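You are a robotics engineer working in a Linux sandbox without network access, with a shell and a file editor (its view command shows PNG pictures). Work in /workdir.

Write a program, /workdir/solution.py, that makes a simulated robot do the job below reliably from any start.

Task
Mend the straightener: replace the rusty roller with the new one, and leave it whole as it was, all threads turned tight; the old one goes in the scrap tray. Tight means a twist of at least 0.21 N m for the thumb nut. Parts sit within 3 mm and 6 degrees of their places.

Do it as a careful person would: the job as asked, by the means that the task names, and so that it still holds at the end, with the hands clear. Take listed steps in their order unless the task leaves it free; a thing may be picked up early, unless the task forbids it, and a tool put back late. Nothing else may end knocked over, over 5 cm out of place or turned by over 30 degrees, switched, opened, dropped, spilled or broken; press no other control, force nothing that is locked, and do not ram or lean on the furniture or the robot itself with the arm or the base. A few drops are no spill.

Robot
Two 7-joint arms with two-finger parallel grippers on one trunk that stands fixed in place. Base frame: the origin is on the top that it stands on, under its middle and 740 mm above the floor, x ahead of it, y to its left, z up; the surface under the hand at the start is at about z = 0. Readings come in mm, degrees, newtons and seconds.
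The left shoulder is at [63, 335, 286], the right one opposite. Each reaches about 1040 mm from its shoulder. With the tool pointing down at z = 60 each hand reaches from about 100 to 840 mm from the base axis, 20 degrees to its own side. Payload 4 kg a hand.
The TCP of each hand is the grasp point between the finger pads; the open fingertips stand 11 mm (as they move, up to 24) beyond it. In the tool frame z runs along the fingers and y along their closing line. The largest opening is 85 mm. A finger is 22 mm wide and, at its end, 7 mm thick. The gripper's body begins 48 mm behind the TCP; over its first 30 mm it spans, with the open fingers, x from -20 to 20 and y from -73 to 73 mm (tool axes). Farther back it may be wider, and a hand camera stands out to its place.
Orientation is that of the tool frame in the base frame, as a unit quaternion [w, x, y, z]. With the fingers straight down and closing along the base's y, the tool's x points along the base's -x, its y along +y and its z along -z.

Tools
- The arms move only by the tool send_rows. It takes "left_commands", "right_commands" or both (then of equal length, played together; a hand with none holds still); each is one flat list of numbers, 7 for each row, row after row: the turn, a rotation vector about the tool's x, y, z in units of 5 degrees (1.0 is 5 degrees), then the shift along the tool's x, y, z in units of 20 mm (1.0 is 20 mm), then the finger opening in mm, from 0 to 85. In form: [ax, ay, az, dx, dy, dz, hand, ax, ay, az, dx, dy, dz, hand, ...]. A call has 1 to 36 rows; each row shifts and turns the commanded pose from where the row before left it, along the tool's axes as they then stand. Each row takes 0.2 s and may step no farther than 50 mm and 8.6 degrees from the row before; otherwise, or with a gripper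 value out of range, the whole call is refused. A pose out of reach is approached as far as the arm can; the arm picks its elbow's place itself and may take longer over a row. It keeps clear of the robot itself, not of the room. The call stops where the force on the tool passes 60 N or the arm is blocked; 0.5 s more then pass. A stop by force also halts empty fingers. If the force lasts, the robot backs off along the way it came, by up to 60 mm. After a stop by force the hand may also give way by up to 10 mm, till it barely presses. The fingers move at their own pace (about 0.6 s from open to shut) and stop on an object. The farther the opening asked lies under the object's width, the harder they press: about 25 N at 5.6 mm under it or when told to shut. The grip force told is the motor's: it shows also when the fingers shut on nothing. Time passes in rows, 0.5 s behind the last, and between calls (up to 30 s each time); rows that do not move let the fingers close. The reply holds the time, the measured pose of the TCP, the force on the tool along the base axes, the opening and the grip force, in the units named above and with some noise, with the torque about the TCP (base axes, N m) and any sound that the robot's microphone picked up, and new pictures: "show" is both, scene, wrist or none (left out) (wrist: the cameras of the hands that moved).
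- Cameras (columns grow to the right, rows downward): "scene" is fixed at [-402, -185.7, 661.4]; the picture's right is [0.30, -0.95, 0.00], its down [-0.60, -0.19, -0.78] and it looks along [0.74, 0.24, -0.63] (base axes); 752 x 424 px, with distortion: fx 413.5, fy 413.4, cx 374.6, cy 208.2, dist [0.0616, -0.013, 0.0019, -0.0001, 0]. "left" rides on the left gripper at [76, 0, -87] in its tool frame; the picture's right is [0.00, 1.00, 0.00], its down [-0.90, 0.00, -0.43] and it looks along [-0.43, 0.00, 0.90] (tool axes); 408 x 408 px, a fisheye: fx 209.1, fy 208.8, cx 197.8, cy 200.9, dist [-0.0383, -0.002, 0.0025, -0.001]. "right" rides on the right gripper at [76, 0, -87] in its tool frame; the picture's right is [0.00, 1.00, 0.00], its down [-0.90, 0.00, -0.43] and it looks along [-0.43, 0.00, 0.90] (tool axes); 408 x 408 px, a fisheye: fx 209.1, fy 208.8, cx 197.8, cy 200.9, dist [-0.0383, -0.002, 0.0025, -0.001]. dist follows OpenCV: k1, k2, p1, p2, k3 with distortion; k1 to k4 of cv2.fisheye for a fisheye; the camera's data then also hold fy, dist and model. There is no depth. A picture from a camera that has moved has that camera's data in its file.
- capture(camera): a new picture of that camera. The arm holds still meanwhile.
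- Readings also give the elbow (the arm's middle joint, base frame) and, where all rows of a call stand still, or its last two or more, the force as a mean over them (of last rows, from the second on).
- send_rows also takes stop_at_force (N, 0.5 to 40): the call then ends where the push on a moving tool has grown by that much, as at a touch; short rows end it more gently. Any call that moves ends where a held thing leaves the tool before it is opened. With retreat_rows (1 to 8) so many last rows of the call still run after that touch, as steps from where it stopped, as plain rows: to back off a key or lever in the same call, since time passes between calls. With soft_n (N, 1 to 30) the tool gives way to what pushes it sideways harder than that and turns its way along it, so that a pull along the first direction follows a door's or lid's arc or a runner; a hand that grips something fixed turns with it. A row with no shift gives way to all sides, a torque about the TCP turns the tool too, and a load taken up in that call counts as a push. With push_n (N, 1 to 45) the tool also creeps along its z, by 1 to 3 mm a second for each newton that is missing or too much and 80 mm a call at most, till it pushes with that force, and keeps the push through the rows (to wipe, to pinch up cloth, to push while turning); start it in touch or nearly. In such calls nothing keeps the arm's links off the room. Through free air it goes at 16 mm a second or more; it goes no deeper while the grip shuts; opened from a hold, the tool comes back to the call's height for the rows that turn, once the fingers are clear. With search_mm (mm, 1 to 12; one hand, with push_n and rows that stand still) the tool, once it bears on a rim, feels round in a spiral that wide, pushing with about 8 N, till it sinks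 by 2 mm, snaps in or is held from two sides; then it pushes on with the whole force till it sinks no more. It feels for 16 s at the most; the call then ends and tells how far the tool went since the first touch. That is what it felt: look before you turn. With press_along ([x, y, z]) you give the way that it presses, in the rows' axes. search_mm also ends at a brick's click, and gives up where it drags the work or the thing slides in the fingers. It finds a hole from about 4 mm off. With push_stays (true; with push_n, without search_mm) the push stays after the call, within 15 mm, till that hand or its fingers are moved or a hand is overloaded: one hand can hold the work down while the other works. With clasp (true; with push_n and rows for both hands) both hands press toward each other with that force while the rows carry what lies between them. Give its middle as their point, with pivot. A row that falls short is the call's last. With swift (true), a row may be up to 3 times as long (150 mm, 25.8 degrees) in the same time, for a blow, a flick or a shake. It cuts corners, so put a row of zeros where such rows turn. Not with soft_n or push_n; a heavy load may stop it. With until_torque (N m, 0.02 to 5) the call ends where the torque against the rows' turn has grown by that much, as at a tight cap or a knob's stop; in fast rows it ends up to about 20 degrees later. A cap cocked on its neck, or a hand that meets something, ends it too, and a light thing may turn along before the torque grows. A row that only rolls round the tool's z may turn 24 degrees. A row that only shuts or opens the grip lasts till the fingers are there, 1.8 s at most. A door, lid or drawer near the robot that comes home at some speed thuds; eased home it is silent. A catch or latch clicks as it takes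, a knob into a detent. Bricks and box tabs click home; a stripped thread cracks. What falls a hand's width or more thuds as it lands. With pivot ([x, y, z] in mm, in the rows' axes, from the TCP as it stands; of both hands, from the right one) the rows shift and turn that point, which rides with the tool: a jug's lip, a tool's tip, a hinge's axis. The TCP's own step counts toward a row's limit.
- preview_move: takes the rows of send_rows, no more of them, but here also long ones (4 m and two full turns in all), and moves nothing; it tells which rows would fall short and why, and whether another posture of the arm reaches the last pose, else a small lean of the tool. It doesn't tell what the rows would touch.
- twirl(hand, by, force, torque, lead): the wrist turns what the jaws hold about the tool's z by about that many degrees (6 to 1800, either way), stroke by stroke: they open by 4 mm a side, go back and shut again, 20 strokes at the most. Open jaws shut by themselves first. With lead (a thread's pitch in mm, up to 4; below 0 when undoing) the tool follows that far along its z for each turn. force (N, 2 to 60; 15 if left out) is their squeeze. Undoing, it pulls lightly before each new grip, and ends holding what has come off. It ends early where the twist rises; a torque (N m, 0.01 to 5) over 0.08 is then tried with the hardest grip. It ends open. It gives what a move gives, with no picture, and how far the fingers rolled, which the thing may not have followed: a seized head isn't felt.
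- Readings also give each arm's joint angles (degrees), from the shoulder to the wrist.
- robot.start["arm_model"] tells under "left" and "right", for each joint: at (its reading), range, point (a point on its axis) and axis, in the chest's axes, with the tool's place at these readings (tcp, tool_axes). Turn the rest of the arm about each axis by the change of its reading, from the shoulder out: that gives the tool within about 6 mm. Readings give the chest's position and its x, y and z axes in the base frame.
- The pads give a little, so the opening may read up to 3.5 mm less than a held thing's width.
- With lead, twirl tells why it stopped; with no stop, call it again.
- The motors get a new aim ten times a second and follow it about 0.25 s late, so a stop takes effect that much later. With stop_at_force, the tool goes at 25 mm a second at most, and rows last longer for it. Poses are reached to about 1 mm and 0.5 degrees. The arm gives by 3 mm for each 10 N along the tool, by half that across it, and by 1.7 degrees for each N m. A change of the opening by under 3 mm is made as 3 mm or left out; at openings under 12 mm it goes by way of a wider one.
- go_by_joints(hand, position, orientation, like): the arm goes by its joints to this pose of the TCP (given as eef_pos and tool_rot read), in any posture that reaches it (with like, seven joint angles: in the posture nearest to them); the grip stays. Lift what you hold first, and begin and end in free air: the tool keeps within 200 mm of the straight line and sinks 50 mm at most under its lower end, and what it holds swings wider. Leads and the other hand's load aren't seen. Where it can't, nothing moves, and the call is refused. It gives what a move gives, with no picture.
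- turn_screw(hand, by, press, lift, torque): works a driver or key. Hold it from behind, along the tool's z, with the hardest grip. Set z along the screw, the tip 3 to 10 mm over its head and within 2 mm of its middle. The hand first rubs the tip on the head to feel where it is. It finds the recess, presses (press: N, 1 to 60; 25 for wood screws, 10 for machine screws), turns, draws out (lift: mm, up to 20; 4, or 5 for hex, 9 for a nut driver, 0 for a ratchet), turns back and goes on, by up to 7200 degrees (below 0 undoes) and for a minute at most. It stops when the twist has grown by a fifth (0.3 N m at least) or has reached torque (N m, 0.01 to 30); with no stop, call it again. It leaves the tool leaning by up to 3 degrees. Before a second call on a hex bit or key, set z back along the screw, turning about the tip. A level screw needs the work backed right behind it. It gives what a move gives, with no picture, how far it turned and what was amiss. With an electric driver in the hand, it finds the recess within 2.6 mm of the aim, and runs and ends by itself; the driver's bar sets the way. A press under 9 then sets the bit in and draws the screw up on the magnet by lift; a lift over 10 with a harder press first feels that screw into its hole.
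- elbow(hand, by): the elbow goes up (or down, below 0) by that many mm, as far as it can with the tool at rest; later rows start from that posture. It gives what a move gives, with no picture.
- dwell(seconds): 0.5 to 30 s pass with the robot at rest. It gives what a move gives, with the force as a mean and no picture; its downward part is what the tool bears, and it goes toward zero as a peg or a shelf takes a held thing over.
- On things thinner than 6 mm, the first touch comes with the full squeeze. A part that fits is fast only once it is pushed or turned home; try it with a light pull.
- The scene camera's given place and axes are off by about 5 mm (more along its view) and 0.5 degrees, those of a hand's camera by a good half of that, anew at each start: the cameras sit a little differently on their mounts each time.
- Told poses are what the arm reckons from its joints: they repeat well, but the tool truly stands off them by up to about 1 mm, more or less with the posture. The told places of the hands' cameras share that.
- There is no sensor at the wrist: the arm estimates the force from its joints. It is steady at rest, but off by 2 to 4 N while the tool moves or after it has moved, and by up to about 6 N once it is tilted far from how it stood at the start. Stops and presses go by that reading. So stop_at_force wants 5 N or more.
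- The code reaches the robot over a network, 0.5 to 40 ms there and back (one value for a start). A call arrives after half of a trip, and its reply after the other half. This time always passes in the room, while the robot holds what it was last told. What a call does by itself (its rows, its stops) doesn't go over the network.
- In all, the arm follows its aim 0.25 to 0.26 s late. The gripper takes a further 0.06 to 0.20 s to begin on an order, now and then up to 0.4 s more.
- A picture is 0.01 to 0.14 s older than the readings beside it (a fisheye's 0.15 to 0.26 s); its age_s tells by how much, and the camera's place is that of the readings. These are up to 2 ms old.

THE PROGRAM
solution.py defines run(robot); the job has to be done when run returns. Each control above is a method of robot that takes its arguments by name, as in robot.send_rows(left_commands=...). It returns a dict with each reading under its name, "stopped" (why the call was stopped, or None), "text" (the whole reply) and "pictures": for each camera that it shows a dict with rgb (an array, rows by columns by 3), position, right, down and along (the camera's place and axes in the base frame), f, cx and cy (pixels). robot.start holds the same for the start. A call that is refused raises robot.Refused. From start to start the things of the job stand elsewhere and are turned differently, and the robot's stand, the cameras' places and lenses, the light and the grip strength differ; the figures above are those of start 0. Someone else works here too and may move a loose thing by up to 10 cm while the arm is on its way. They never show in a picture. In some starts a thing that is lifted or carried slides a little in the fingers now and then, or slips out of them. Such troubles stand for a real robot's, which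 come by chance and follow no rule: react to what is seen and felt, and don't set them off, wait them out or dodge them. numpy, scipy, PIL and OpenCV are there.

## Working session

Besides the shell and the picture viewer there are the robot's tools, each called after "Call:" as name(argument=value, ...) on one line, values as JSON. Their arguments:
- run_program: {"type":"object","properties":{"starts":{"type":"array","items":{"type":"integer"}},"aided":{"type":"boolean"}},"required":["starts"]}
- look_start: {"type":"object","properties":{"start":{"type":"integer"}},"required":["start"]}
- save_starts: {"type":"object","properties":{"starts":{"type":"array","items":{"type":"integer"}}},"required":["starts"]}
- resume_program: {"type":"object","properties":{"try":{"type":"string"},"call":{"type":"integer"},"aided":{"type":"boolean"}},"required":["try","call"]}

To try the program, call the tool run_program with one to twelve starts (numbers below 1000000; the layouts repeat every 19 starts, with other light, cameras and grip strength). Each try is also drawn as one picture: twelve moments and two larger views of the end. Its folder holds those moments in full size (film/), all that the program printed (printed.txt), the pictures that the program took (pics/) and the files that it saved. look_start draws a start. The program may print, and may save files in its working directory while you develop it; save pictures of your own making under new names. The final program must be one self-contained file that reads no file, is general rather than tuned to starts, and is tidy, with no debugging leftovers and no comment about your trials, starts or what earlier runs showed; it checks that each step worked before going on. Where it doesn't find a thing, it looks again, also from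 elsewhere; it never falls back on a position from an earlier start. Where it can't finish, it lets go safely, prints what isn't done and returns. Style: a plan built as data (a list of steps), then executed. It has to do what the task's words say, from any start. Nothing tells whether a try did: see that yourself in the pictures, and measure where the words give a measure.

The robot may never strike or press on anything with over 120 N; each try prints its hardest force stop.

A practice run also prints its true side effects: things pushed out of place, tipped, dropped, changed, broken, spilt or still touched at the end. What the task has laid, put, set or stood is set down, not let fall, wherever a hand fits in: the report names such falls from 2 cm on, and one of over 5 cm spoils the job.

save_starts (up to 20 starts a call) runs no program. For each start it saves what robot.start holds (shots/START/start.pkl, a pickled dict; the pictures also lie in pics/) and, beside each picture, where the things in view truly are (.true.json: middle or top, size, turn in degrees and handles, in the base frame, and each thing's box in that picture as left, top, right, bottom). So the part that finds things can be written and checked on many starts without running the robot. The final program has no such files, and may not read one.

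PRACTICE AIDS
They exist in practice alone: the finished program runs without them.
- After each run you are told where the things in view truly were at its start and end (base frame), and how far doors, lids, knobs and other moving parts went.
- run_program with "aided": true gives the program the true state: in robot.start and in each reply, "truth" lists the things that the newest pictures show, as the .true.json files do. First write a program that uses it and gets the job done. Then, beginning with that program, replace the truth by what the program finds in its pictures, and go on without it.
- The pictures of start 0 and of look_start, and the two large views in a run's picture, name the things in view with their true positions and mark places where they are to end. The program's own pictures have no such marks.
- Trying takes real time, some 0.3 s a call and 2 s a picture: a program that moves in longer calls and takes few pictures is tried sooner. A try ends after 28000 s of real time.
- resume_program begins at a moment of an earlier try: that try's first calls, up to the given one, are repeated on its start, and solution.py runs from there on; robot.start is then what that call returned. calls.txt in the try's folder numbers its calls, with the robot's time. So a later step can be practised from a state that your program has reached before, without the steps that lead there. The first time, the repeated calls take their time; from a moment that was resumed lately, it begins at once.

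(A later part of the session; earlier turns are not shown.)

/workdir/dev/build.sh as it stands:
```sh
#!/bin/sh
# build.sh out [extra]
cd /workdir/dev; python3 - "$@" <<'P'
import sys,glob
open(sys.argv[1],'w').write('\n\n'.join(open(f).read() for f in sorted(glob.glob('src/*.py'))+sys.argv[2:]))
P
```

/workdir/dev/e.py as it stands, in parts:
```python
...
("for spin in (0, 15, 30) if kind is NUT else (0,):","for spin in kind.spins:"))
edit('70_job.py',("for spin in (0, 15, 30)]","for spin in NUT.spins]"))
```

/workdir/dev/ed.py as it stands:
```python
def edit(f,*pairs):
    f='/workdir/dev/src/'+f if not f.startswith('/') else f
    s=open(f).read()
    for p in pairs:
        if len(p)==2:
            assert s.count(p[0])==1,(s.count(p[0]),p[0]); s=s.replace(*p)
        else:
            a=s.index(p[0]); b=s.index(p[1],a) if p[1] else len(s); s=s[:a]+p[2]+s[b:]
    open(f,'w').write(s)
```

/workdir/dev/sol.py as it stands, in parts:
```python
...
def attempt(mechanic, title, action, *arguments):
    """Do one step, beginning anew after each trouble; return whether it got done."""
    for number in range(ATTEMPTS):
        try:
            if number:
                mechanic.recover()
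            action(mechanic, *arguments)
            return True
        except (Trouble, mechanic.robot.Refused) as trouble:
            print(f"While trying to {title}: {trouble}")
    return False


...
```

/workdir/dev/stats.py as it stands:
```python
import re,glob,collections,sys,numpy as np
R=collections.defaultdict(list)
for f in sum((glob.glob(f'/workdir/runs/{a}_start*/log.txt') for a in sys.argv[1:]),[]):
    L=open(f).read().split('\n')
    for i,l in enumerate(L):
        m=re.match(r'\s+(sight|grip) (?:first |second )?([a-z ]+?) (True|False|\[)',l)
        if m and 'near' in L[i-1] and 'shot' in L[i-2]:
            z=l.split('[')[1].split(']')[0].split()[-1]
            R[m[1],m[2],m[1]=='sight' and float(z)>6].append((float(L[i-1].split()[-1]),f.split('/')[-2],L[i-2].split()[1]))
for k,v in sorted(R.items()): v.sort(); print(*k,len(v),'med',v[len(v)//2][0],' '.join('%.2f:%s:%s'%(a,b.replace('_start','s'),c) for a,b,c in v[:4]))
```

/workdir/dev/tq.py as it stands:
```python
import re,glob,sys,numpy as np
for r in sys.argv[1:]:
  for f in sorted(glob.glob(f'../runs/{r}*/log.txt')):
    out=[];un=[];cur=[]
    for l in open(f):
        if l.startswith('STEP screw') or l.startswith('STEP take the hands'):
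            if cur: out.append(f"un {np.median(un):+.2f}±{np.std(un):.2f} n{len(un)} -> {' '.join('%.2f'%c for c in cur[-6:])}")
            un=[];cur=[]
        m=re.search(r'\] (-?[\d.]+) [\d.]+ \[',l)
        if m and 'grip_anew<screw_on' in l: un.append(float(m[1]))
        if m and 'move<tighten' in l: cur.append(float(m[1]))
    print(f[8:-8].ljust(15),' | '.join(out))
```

```bash
cd /workdir/dev && cat src/60_bench.py; cat debug.py; python3 stats.py 028 029 030 031; python3 tq.py 031
```

```text
# ---------------------------------------------------------------- planning

ANY_SPIN = range(0, 360, 15)
UPRIGHT = (0, -8, 8)
ANY_TILT = (*UPRIGHT, 15, -15, 30, -30, 45, -45, 90, -90, 135, -135, 180)


def holding(place, grip, azimuth):
    """The tool pose at this azimuth that has an upright round part at this place."""
    tool = pose(place[:3, 3]) @ inverse(grip)
    return turned(tool, place, azimuth - bearing(tool[:3, 0]))


class Bench:
    """What is known of the bench and the things on it, and the planning of moves among them."""

    def __init__(self, hands):
        self.hands = hands      # the one that works on the straightener comes first
        self.level = -4.0
        self.outline = None
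        self.frame = None       # the pose of the straightener
        self.stacks = PINS      # the pins whose rollers and collars stay on
        self.reserved = Body()  # room that is kept free for the plate
        self.shunned = Body()   # places that turned out not to be free
        kinds = {"first nut": NUT, "second nut": NUT, "first washer": WASHER, "second washer": WASHER,
                 "plate": PLATE, "collar": COLLAR, "rusty roller": RUSTY_ROLLER, "new roller": NEW_ROLLER,
                 "tray": TRAY, "leaflet": LEAFLET}
        self.things = {name: Thing(name, kind) for name, kind in kinds.items()}

    def other(self, hand):
        return self.hands[hand is self.hands[0]]

    def solids(self, *but):
        """Everything known but the arms and the things named."""
        body = MAST
        if self.frame is not None:
            stacks = [post(20, BASE_TOP, ROLLER_TOP, *pin) + post(13, ROLLER_TOP, PLATE_SEAT - 0.5, *pin)
                      for pin in self.stacks]
            body += sum(stacks, FRAME).at(self.frame)
        return sum((thing.kind.body.at(thing.place) for thing in self.things.values()
                    if not thing.lost and thing not in but), body)

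    def twin_lines(self, thing, eye):
        """The lines of sight from an eye to the thing's like, which must not be taken for it."""
        middles = [apply(each.place, each.kind.height / 2 * Z) for each in self.things.values()
                   if each.kind is thing.kind and each is not thing and not each.lost]
        return sum((rod(middle, (middle + eye) / 2, 6) for middle in middles), Body())

    def obstacles(self, *but):
        """The solids, with margins round the mast and the leaflet, and the columns that the arms stand on."""
        body = sum((hand.arm.column for hand in self.hands), self.solids(*but) + MAST_MARGIN)
        leaflet = self.things["leaflet"]
        if not leaflet.lost:
            body += Body(LEAFLET.body.poses, LEAFLET.body.sizes + (12, 12, 12, 0)).at(leaflet.place)
        return body

    def stands(self, thing):
        """Whether the thing stands upright on the bench itself."""
        return thing.place[2, 3] < self.level + 2 and slope(thing.place[:3, 2]) < 4

    def resting_places(self, thing):
        """Poses, 40 mm apart, in which a lost thing may lie."""
        cells = grid(*(axis[::5] for axis in MAP_AXES), [self.level])
        cells = cells[depth_inside(self.outline, cells) > -20]
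        if not thing.fallen:
            return [pose(cell) for cell in cells]
        spots, solids = list(cells), self.solids(thing)
        for place, size in zip(solids.poses, solids.sizes):
            top = place[2, 3] + size[2] - self.level
            if 2 < top < STUD_TOP and size[0] * size[1] >= 400:
                spots += list(cells[Body(place, size).distance(cells + top * Z) < 28] + top * Z)
        return [pose(spot) @ attitude for spot in spots for attitude in thing.kind.attitudes]

    def room(self, tool, opening, obstacles):
        """How many mm the gripper has to spare at this pose."""
        _, fingers, rest = gripper(round(opening))
        fingers, rest = apply(tool, fingers), apply(tool, rest)
        if fingers[:, 2].min() < self.level - 1:
            return -1.0
        wrist = apply(tool, np.outer([-70, -125, -215, -309], Z))[:, :2]
        guard = min((norm(wrist - hand.arm.foot[:2], axis=1) - (108, 115, 115, 115)).min() for hand in self.hands)
        wall = min(depth_inside(self.outline, rest).min() - 15, depth_inside(self.outline, wrist).min() - 70)
        mishaps = sum(hand.mishaps for hand in self.hands)
        return min(obstacles.distance(fingers).min() + 0.5, obstacles.distance(rest).min() - 4 - 1.5 * mishaps,
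                   rest[:, 2].min() - self.level - 4, guard - 1.5 * mishaps, wall - 20 * mishaps)

    def arm_fits(self, hand, tool, obstacles):
        joints = hand.arm.solve(tool)
        return joints is not None and obstacles.distance(hand.arm.links(joints)).min() > 55

    def best_pose(self, hand, tools, opening, obstacles, lift=0.0, spare=0.0):
        """Of these tool poses the one with room round it and an easy wrist, or None."""
        options = []
        for tool in tools:
            room = min(self.room(backed_off(tool, back), opening, obstacles) for back in {lift / 6, lift / 2, lift})
            twist = abs(wrap(bearing(tool[:3, 0]) - bearing(tool[:3, 3] - hand.arm.foot)))
            if room > spare and self.room(tool, opening, obstacles) > 0:
                far_room = obstacles.distance(apply(tool, gripper(round(opening))[2])).min()
                options.append((min(room, 6) + 0.3 * min(far_room, 25) - 0.02 * twist, tool))
        for _, tool in sorted(options, key=lambda option: -option[0]):
            if all(self.arm_fits(hand, backed_off(tool, back), obstacles) for back in {0, lift}):
                return tool
        return None

    def stance(self, hand, thing, place, grip, spare=0.0):
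        """The best tool pose at which the hand, with this grip, has the thing at this place, or None."""
        spins = (0,) if thing.kind is PLATE else ANY_SPIN
        tools = [place @ turn(Z, spin) @ inverse(grip) for spin in spins]
        askew = min(abs(tool[2, 1]) for tool in tools) + 0.1
        tools = [tool for tool in tools if slope(-tool[:3, 2]) < 50 and abs(tool[2, 1]) < askew]
        return self.best_pose(hand, tools, thing.kind.opening, self.obstacles(thing), thing.kind.lift, spare)

    def holds(self, thing, place, tilts):
        """The hands and grips that can have the thing at this place, under their (cost, tilt, spin)."""
        found = {}
        for (rank, hand), tilt in itertools.product(enumerate(self.hands), tilts):
            for spin in (0, 180) if thing.kind is PLATE else (0,):
                grip = thing.kind.grip(tilt) @ turn(Z, spin)
                if abs(tilt) <= thing.kind.lean and self.stance(hand, thing, place, grip, spare=1) is not None:
                    found[abs(tilt) + 35 * rank, tilt, spin] = hand, grip
        return found

    def makeshift_holds(self, thing):
        """A hold for a small part in a tight place: from any side, however it lies."""
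        kind, obstacles = thing.kind, self.obstacles(thing)
        foot = shift(*apply(thing.place, kind.height / 2 * Z)[:2], apply(thing.place, kind.skin)[:, 2].min())
        tools = [foot @ turn(Z, spin) @ inverse(grip) for spin in range(0, 360, 10) for grip in kind.makeshift_grips]
        tools = [tool for tool in tools if self.room(tool, kind.opening, obstacles) > 1]
        for hand in self.hands:
            tool = self.best_pose(hand, tools, kind.opening, obstacles, kind.lift, spare=1)
            if tool is not None:
                return {"makeshift": (hand, inverse(tool) @ thing.place)}
        return {}

    def crowd(self, thing):
        """What a thing that is set down has to keep away from."""
        crowd = self.obstacles(thing) + self.shunned + (Body() if thing.kind is PLATE else self.reserved)
        crowd += box((-230, 230), (0, 500), (0, 100)).at(self.things["leaflet"].place)
        for each in self.things.values():
            if each.kind.width and not (each is thing or each.lost or each.seated):
                crowd += post(36, self.level, self.level + 30, *each.place[:2, 3])
        return crowd

    def free_spot(self, thing, holds):
        """A free place near the thing and ahead of the mast, at which each of the hands and grips works.

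        A grip that leans too far to stand the thing up lays it where a straighter one can take it.
        """
        kind, crowd = thing.kind, self.crowd(thing)
        spots = MAP[(depth_inside(self.outline, MAP) > 90) & (MAP[:, 0] > 140)][::3] + self.level * Z
        cost = norm(spots - thing.place[:3, 3], axis=1)
        for hand, _ in holds:
            cost += 3 * np.maximum(np.abs(norm(spots - hand.arm.foot, axis=1) - 490) - 150, 0)
        spots = spots[np.argsort(cost)[:2500]]
        spots = spots[crowd.distance(spots + 10 * Z) > 45]

        lean = slope(-holds[0][1][:3, 2])
        straighter = [tilt for tilt in ANY_TILT if abs(tilt) < max(lean, 90) - 20]
        as_it_lies = min((0, *kind.tumbles), key=lambda angle: abs(angle - slope(thing.place[:3, 2])))
        for angle in sorted({90 * int((lean + 30) // 90), as_it_lies}):
            yaws = range(0, 360, 45) if angle else (0, 20, -20, 45, -45, 90, -90) if kind is PLATE else (0,)
            for spot, yaw in itertools.product(spots, yaws):
                place = pose(spot) @ turn(Z, bearing(thing.place[:3, 0]) + yaw) @ kind.resting(angle)
                points = apply(place, kind.skin[::3])
                if (crowd.distance(points).min() > 30 and crowd.distance(points + 90 * Z).min() > 20
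                        and depth_inside(self.outline, points).min() > 70
                        and all(self.stance(hand, thing, place, grip, spare=5) is not None for hand, grip in holds)
                        and (not angle or self.holds(thing, place, straighter))):
                    return place
        raise Trouble(f"there is no free place for the {thing.name}")

    def stroke(self, hand, nut, grip):
        """The azimuths of the tool between which the hand, with this grip, can turn the nut on its stud."""
        obstacles = self.obstacles(nut)
        outward = bearing(nut.seat[:3, 3] - hand.arm.foot)
        twists = np.arange(-160, 161, 5)
        tools = [holding(nut.seat, grip, outward + twist) for twist in twists]
        free = [self.room(tool, NUT.opening, obstacles) > 1 for tool in tools]
        spans = [(low, high) for low in range(len(twists)) for high in range(low, min(low + 41, len(twists)))
                 if all(free[low:high + 1])]
        low, high = max(spans, key=lambda span: np.ptp(span) - 0.001 * abs(twists[list(span)].sum()), default=(0, 0))
        if not self.arm_fits(hand, tools[(low + high) // 2], obstacles):
            high = low
        return outward + twists[low], outward + twists[high]

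    def best_turner(self, hand, nut):
        """The tilt at which the hand turns the nut best, and the length of its strokes then."""
        sweeps = {tilt: np.ptp(self.stroke(hand, nut, NUT.grip(tilt))) for tilt in UPRIGHT}
        return max(sweeps.items(), key=lambda option: option[1] * (0.6 if option[0] else 1.0))

    def viewpoint(self, hand, point, height, azimuths=ANY_SPIN):
        """A pose from which the hand's camera sees the point, as nearly from above as may be, or None."""
        obstacles = self.obstacles(hand.held)
        distance = norm((point - hand.arm.foot)[:2])
        outward = unit((point - hand.arm.foot) * (1, 1, 0))
        over = hand.arm.foot + outward * np.clip(distance, 300, level_reach(height))
        for rise in (0, 80, 160):
            tools = [pointing_down(over + (self.level + height + rise) * Z, azimuth) for azimuth in azimuths]
            tool = self.best_pose(hand, tools, hand.opening, obstacles, spare=10)
            if tool is not None:
                return tool
        return None

    def parking(self, hand, targets):
        """High poses over the bench, first those farthest from the other arm's way to the targets."""
        lanes = np.vstack([np.linspace(self.other(hand).arm.foot, target, 12)[:, :2] for target in targets])
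        obstacles, options = self.obstacles(), []
        for azimuth in range(-150, 151, 10):
            tool = pointing_down(apply(turn(Z, azimuth), (400, 0, 500)) + hand.arm.foot, azimuth, 10)
            away = min(norm(lanes - tool[:2, 3], axis=1).min(), 450)
            swing = abs(azimuth - bearing(hand.aim[:3, 3] - hand.arm.foot))
            if (depth_inside(self.outline, tool[None, :3, 3])[0] > 90
                    and self.room(tool, hand.opening, obstacles) > 20 and self.arm_fits(hand, tool, obstacles)):
                options.append((away - 0.7 * swing, tool))
        return [tool for _, tool in sorted(options, key=lambda option: -option[0])]

    def route(self, hand, target):
        """A clear way to the target, or None: straight out to one pose, by the joints to another, and straight in."""
        obstacles = self.obstacles(hand.held) + self.other(hand).body

        def room_at(tool):
            lowest = gripper(round(hand.gap))[1]
            room = self.room(tool, hand.gap, obstacles)
            if hand.held:
                lowest = apply(hand.grip, hand.held.kind.skin)
                room = min(room, obstacles.distance(apply(tool, lowest)).min())
            return min(room, apply(tool, lowest)[:, 2].min() - self.level - 22)

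        def line_is_clear(start, end):
            least = min(room_at(start) - 1, 3)
            return all(room_at(tool) > least for tool in straight_line(start, end, 12, 5))

        def swing_is_clear(start, end):
            first = hand.joints if np.allclose(start, hand.aim) else hand.arm.solve(start)
            last = hand.arm.solve(end)
            ends = [(each[:3, 3], room_at(each) - 2) for each in (start, end)]
            for joints in np.linspace(first, last, int(np.abs(last - first).max() / 1.5) + 3)[1:-1]:
                tool = hand.arm.posture(joints)[2]
                least = min(15, *(room + 0.15 * norm(tool[:3, 3] - position) for position, room in ends))
                if room_at(tool) < least or obstacles.distance(hand.arm.links(joints)).min() < 52:
                    return False
            return True

        def gate(tool, height, ample):
            rise = max(height - tool[2, 3], 0) * Z
            options = [pose(rise + aside) @ tool for aside in rosette((45, 8), (90, 12), (150, 12))]
            for option in sorted(options, key=lambda each: 0.03 * apart(each, tool) - min(room_at(each), ample)):
                here = tool is hand.aim and np.allclose(option, tool)
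                if here or self.arm_fits(hand, option, obstacles) and line_is_clear(tool, option):
                    return option
            return None

        for ample, height in itertools.product((18, 50), (0, 100, 130, 160, 200, 260, 340, 420)):
            start, end = (gate(tool, self.level + height, ample) for tool in (hand.aim, target))
            if start is not None and end is not None and swing_is_clear(start, end):
                return start, end
        return None
# ---- dev only
import pickle as _pk, time as _time, traceback as _tb, sys as _sys
np.set_printoptions(suppress=True,linewidth=220,precision=2)
_T0=_time.process_time()
class _Spy:
    def __init__(s,r): s._r=r; s.start=r.start; s.Refused=r.Refused; s.n=0; s.truth=r.start.get('truth'); s.last=dict(r.start)
    def __getattr__(s,n):
        f=getattr(s._r,n)
        def g(**k):
            try: r=f(**k)
            except s.Refused as e:
                print('   REFUSED',n,e,np.round(k.get('position',0)),np.round(k.get('like',0))); raise
            s.n+=1
            if 'truth' in r and r.get('pictures'): s.truth=r['truth']
            s.last.update(r)
            if n in('capture','dwell','preview_move'): return r
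            h=k.get('hand') or ('left' if 'left_commands' in k else 'right')
            ex={a:b for a,b in r.items() if not a.startswith(('left_','right_','chest')) and a not in('text','pictures','truth','t') and b is not None and 'allow a turn' not in a and not a.startswith(('stopped in','head pan'))}
            fr=_sys._getframe(1); names=[]
            while fr and len(names)<3:
                if fr.f_code.co_name not in('follow','g','w','swing'): names.append(fr.f_code.co_name)
                fr=fr.f_back
            print(f'  #{s.n}',r.get('t'),h[0],n[:2],'<'.join(names[:2]),*[r.get(h+'_'+a) for a in('eef_pos','force')],r[h+'_ft_torque'][2],r[h+'_finger_gap'],np.round(r[h+'_joint angles']).astype(int).tolist(),str(ex).replace("the force on the tool changed by as much as was asked; the commanded pose now lies on the row's line, as far along as the tool got",'touch').replace('the torque grew by the amount asked; the commanded pose is now the measured one','torque')[:330] if ex else '')
            return r
        return g
_shots=[0]
def _wrap(cls,name,after):
    f=getattr(cls,name)
    def w(self,*a,**k):
        r=f(self,*a,**k); after(self,r,*a,**k); return r
    setattr(cls,name,w)
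def _pic(self,p,camera):
    fr=_sys._getframe(2); names=[]
    while fr and len(names)<4:
        if fr.f_code.co_name not in('w','look'): names.append(fr.f_code.co_name)
        fr=fr.f_back
    p.n=_shots[0]; _shots[0]+=1
    d=dict(data=dict(p.lens),camera=camera,tag='<'.join(names),bench=p.bench,corr=inverse(p.told)@p.camera,robot=(p.robot.poses,p.robot.sizes),truth=self.robot.truth,frame=self.bench.frame,outline=self.bench.outline,stacks=self.bench.stacks,
           things={n:(t.place,t.lost,t.seated,t.seat) for n,t in self.things.items()},hands={h.side:(h.tool,h.gap,h.held and h.held.name,h.grip) for h in self.hands},call=self.robot.n,readings={k:v for k,v in self.hands[0].readings.items() if k.startswith(('left_','right_'))},reserved=(self.bench.reserved.poses,self.bench.reserved.sizes))
    _pk.dump(d,open(f'shot{p.n:03d}.pkl','wb')); print(f'  shot {p.n}',camera,d['tag'])
_wrap(Worker,'picture',_pic)
_NAMES={'nut':'thumb nut','washer':'black washer','plate':'bridge plate','tray':'scrap tray','new roller':'roller','rusty roller':'rusty roller','leaflet':'leaflet','collar':'collar'}
def _true(self,thing):
    n=[v for k,v in _NAMES.items() if k in thing.name][0]
    T=[t for t in self.robot.truth or [] if t['name']==n or n=='collar' and n in t['name']]
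    if not T or thing.place is None: return ''
    t=min(T,key=lambda t:norm(np.array(t['centre'][:2])-thing.place[:2,3]))
    return f"err {apply(thing.place,thing.kind.height/2*Z)-t['centre']} tilt {slope(thing.place[:3,2]):.0f}/{t.get('tilt')}"
_fn=find_near
def find_near(kind,picture,place,blockers,reach=12.0):
    r=_fn(kind,picture,place,blockers,reach)
    if _sys._getframe(1).f_code.co_name not in('judge','<listcomp>') and (_sys._getframe(1).f_code.co_name!='notice_moves' or r[1]<.5): print('    near',kind.colour,'moved',r[0][:3,3]-place[:3,3],'sure %.2f'%r[1])
    return r
_fl=find_large
def find_large(kind,*a,**k):
    r=_fl(kind,*a,**k); print('    large',kind.colour,r[0][:3,3],round(bearing(r[0][:3,0]),1),'sure %.2f'%r[1]); return r
_wrap(Worker,'sight',lambda s,r,thing,*a,**k:print('    sight',thing.name,r,thing.place[:3,3],_true(s,thing)))
_wrap(Worker,'find',lambda s,r,thing,*a,**k:print('    found',thing.name,thing.place[:3,3],_true(s,thing)))
_fa=find_askew
def find_askew(*a):
    r=_fa(*a); print('    askew',r[0][:3,3],round(slope(r[0][:3,2])),'%.2f'%r[1]); return r
_se=Worker.search
def _search(s,thing,pictures,near=None):
    t0=_time.process_time(); r=_se(s,thing,pictures,near)
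    print('    search',thing.name,thing.fallen,[p.n for p in pictures],r[0] is not None and (r[0][:3,3]-s.bench.level*Z,round(slope(r[0][:3,2]))),'sure %.2f'%r[1],'cpu %.1f'%(_time.process_time()-t0)); return r
Worker.search=_search
_wrap(Hand,'feel',lambda s,r,*a,**k:r is not None and print('    short %.2f'%r))
_at=attempt
def attempt(m,title,action,*a):
    print('STEP',title); r=_at(m,title,action,*a); s=m
    if title.startswith('measure') and r: print('    frame',s.bench.frame[:3,3],round(bearing(s.bench.frame[:3,0]),1),_true(s,s.things['plate']),[(h.side[0],*map(int,s.bench.best_turner(h,s.things[n]))) for h in s.hands[:1] for n in('first nut','second nut')])
    return r
def _mg(s,r,hand,*a,**k):
    t=hand.held; t.place=hand.tool@hand.grip; print('    grip',t.name,hand.grip[:3,3],_true(s,t))
_wrap(Worker,'measure_grip',_mg)
_wrap(Mechanic,'sight_nut',lambda s,r,nut,*a:print('    nut',r[:3,3]-nut.seat[:3,3]))
_run=run
def run(robot):
    _pk.dump({k:v for k,v in robot.start.items() if k!='pictures'},open('start0.pkl','wb'))
    import io,contextlib
    with open('log.txt','w',buffering=1) as f, contextlib.redirect_stdout(f):
        try: _run(_Spy(robot))
        except Exception: print(_tb.format_exc())
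    L=open('log.txt').read()
    for l in L.split('\n'):
        if l.startswith(('While','Not done','The stra','DROP')): print(l[:130])
    if 'Traceback' in L: print(L[-500:])
    print('cpu',round(_time.process_time()-_T0,1))
grip collar False 90 med 0.71 0.48:028s44:41 0.49:029s58:43 0.51:031s76:38 0.57:031s75:39
grip new roller False 60 med 0.77 0.46:028s44:38 0.50:029s56:36 0.57:030s61:38 0.60:029s58:37
grip nut False 181 med 0.7 0.46:028s43:19 0.47:028s42:40 0.50:028s44:12 0.50:031s76:12
grip plate False 91 med 0.95 0.31:031s81:25 0.44:031s76:41 0.49:030s69:43 0.51:028s46:42
grip rusty roller False 64 med 0.76 0.26:028s31:32 0.51:029s52:35 0.52:029s53:34 0.53:028s31:33
grip washer False 180 med 0.89 0.50:029s58:15 0.68:031s73:45 0.72:029s58:52 0.75:028s44:22
sight collar False 91 med 0.92 0.76:031s73:38 0.78:031s76:30 0.81:031s76:37 0.83:029s54:37
sight collar True 90 med 0.78 0.61:028s46:40 0.63:029s50:39 0.63:031s74:43 0.66:028s39:43
sight new roller False 92 med 0.83 0.17:031s72:34 0.64:029s58:36 0.64:029s58:39 0.65:031s77:34
sight new roller True 45 med 0.73 0.52:029s58:41 0.54:029s52:47 0.56:028s44:39 0.57:031s77:40
sight nut False 184 med 0.84 0.19:030s67:49 0.26:028s44:55 0.47:031s76:49 0.48:031s76:13
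sight plate False 90 med 0.96 0.94:028s46:26 0.94:031s75:41 0.94:031s79:26 0.95:028s44:26
sight plate True 90 med 0.95 0.91:029s58:47 0.92:029s58:24 0.93:028s45:42 0.93:028s47:24
sight rusty roller False 55 med 0.85 0.58:029s58:34 0.73:030s61:33 0.74:030s62:36 0.78:028s46:33
sight rusty roller True 48 med 0.86 0.61:028s31:31 0.66:029s52:31 0.66:029s52:34 0.67:029s58:31
sight washer False 186 med 0.92 0.20:029s56:48 0.52:029s58:48 0.54:029s58:23 0.68:029s58:16
sight washer True 181 med 0.93 0.79:030s70:21 0.82:030s62:21 0.84:028s31:47 0.84:029s54:21
031_start51     un +0.16±0.11 n11 -> 0.33 0.15 0.30 0.56 0.71 0.77 | un +0.10±0.11 n32 -> 0.47 -0.17 0.41 -0.01 0.83 0.70
031_start72     un +0.00±0.10 n11 -> 0.41 0.49 0.48 0.38 0.43 0.81 | un +0.04±0.06 n11 -> 0.30 0.57 0.45 0.63 0.38 0.81
031_start73     un -0.01±0.10 n26 -> -0.11 0.35 0.48 0.63 0.23 0.74 | un +0.03±0.06 n11 -> 0.14 0.29 0.35 0.55 0.52 0.65
031_start74     un +0.15±0.05 n11 -> 0.39 0.46 0.43 0.65 0.80 1.06 | un +0.10±0.07 n11 -> 0.77 0.86 0.72
031_start75     un +0.00±0.07 n11 -> 0.43 0.50 0.56 0.53 0.86 | un -0.03±0.04 n11 -> 0.14 0.54 0.36 0.64 0.69
031_start76     un +0.00±0.10 n11 -> 0.06 0.11 0.21 0.62 0.51 0.63 | un -0.04±0.06 n11 -> 0.18 0.37 0.45 0.60 0.42 0.93
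031_start77     un -0.15±0.08 n11 -> 0.35 0.40 0.14 0.30 0.39 0.48 | un -0.18±0.07 n11 -> 0.31 0.11 0.33 0.29 0.43 0.53
031_start78     un +0.08±0.12 n11 -> 0.75 0.48 0.43 0.40 0.58 0.88 | un -0.03±0.07 n11 -> 0.03 0.57 0.51 0.19 0.00 0.67
031_start79     un -0.06±0.06 n11 -> 0.52 0.62 0.63 | un -0.07±0.04 n18 -> 0.41 0.45 0.67
031_start80     un +0.00±0.04 n11 -> 0.35 0.24 0.39 0.51 0.58 0.68 | un +0.01±0.07 n11 -> 0.54 0.41 0.50 0.62 0.74
031_start81     un -0.01±0.08 n11 -> 0.24 0.42 0.36 0.49 0.62 0.78 | un +0.01±0.05 n11 -> 0.36 0.29 0.36 0.48 0.64 0.88
031_start82     un -0.02±0.06 n11 -> 0.46 0.26 0.55 0.30 0.39 0.67 | un -0.02±0.07 n11 -> 0.64 0.43 0.81
```

```bash
cd /workdir/dev && grep -l -i "crack" ../runs/0{28,29,30,31}*/log.txt ../runs/0{28,29,30,31}*/calls.txt 2>/dev/null | head; python3 - <<'P'
from ed import edit
edit('70_job.py',("except (Trouble, mechanic.robot.Refused) as trouble:","except (Trouble, ValueError, mechanic.robot.Refused) as trouble:"))
P
./build.sh ../solution.py; ./build.sh sol.py; cd ..; wc -l solution.py; grep -n -i -E "truth|pickle|open\(|debug|import |print\(" solution.py; python3 -c "import solution; print(len(solution.PLAN))"; awk 'length>120' solution.py | wc -l
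```

```text
1914 solution.py
8:import itertools
9:from dataclasses import dataclass
10:from functools import cached_property, lru_cache
12:import cv2
13:import numpy as np
14:from scipy.spatial.transform import Rotation
1902:            print(f"While trying to {title}: {trouble}")
1912:            print("Not done:", "; ".join(title for title, *_ in PLAN[number:]))
1914:    print("The straightener is mended.")
20
0
```

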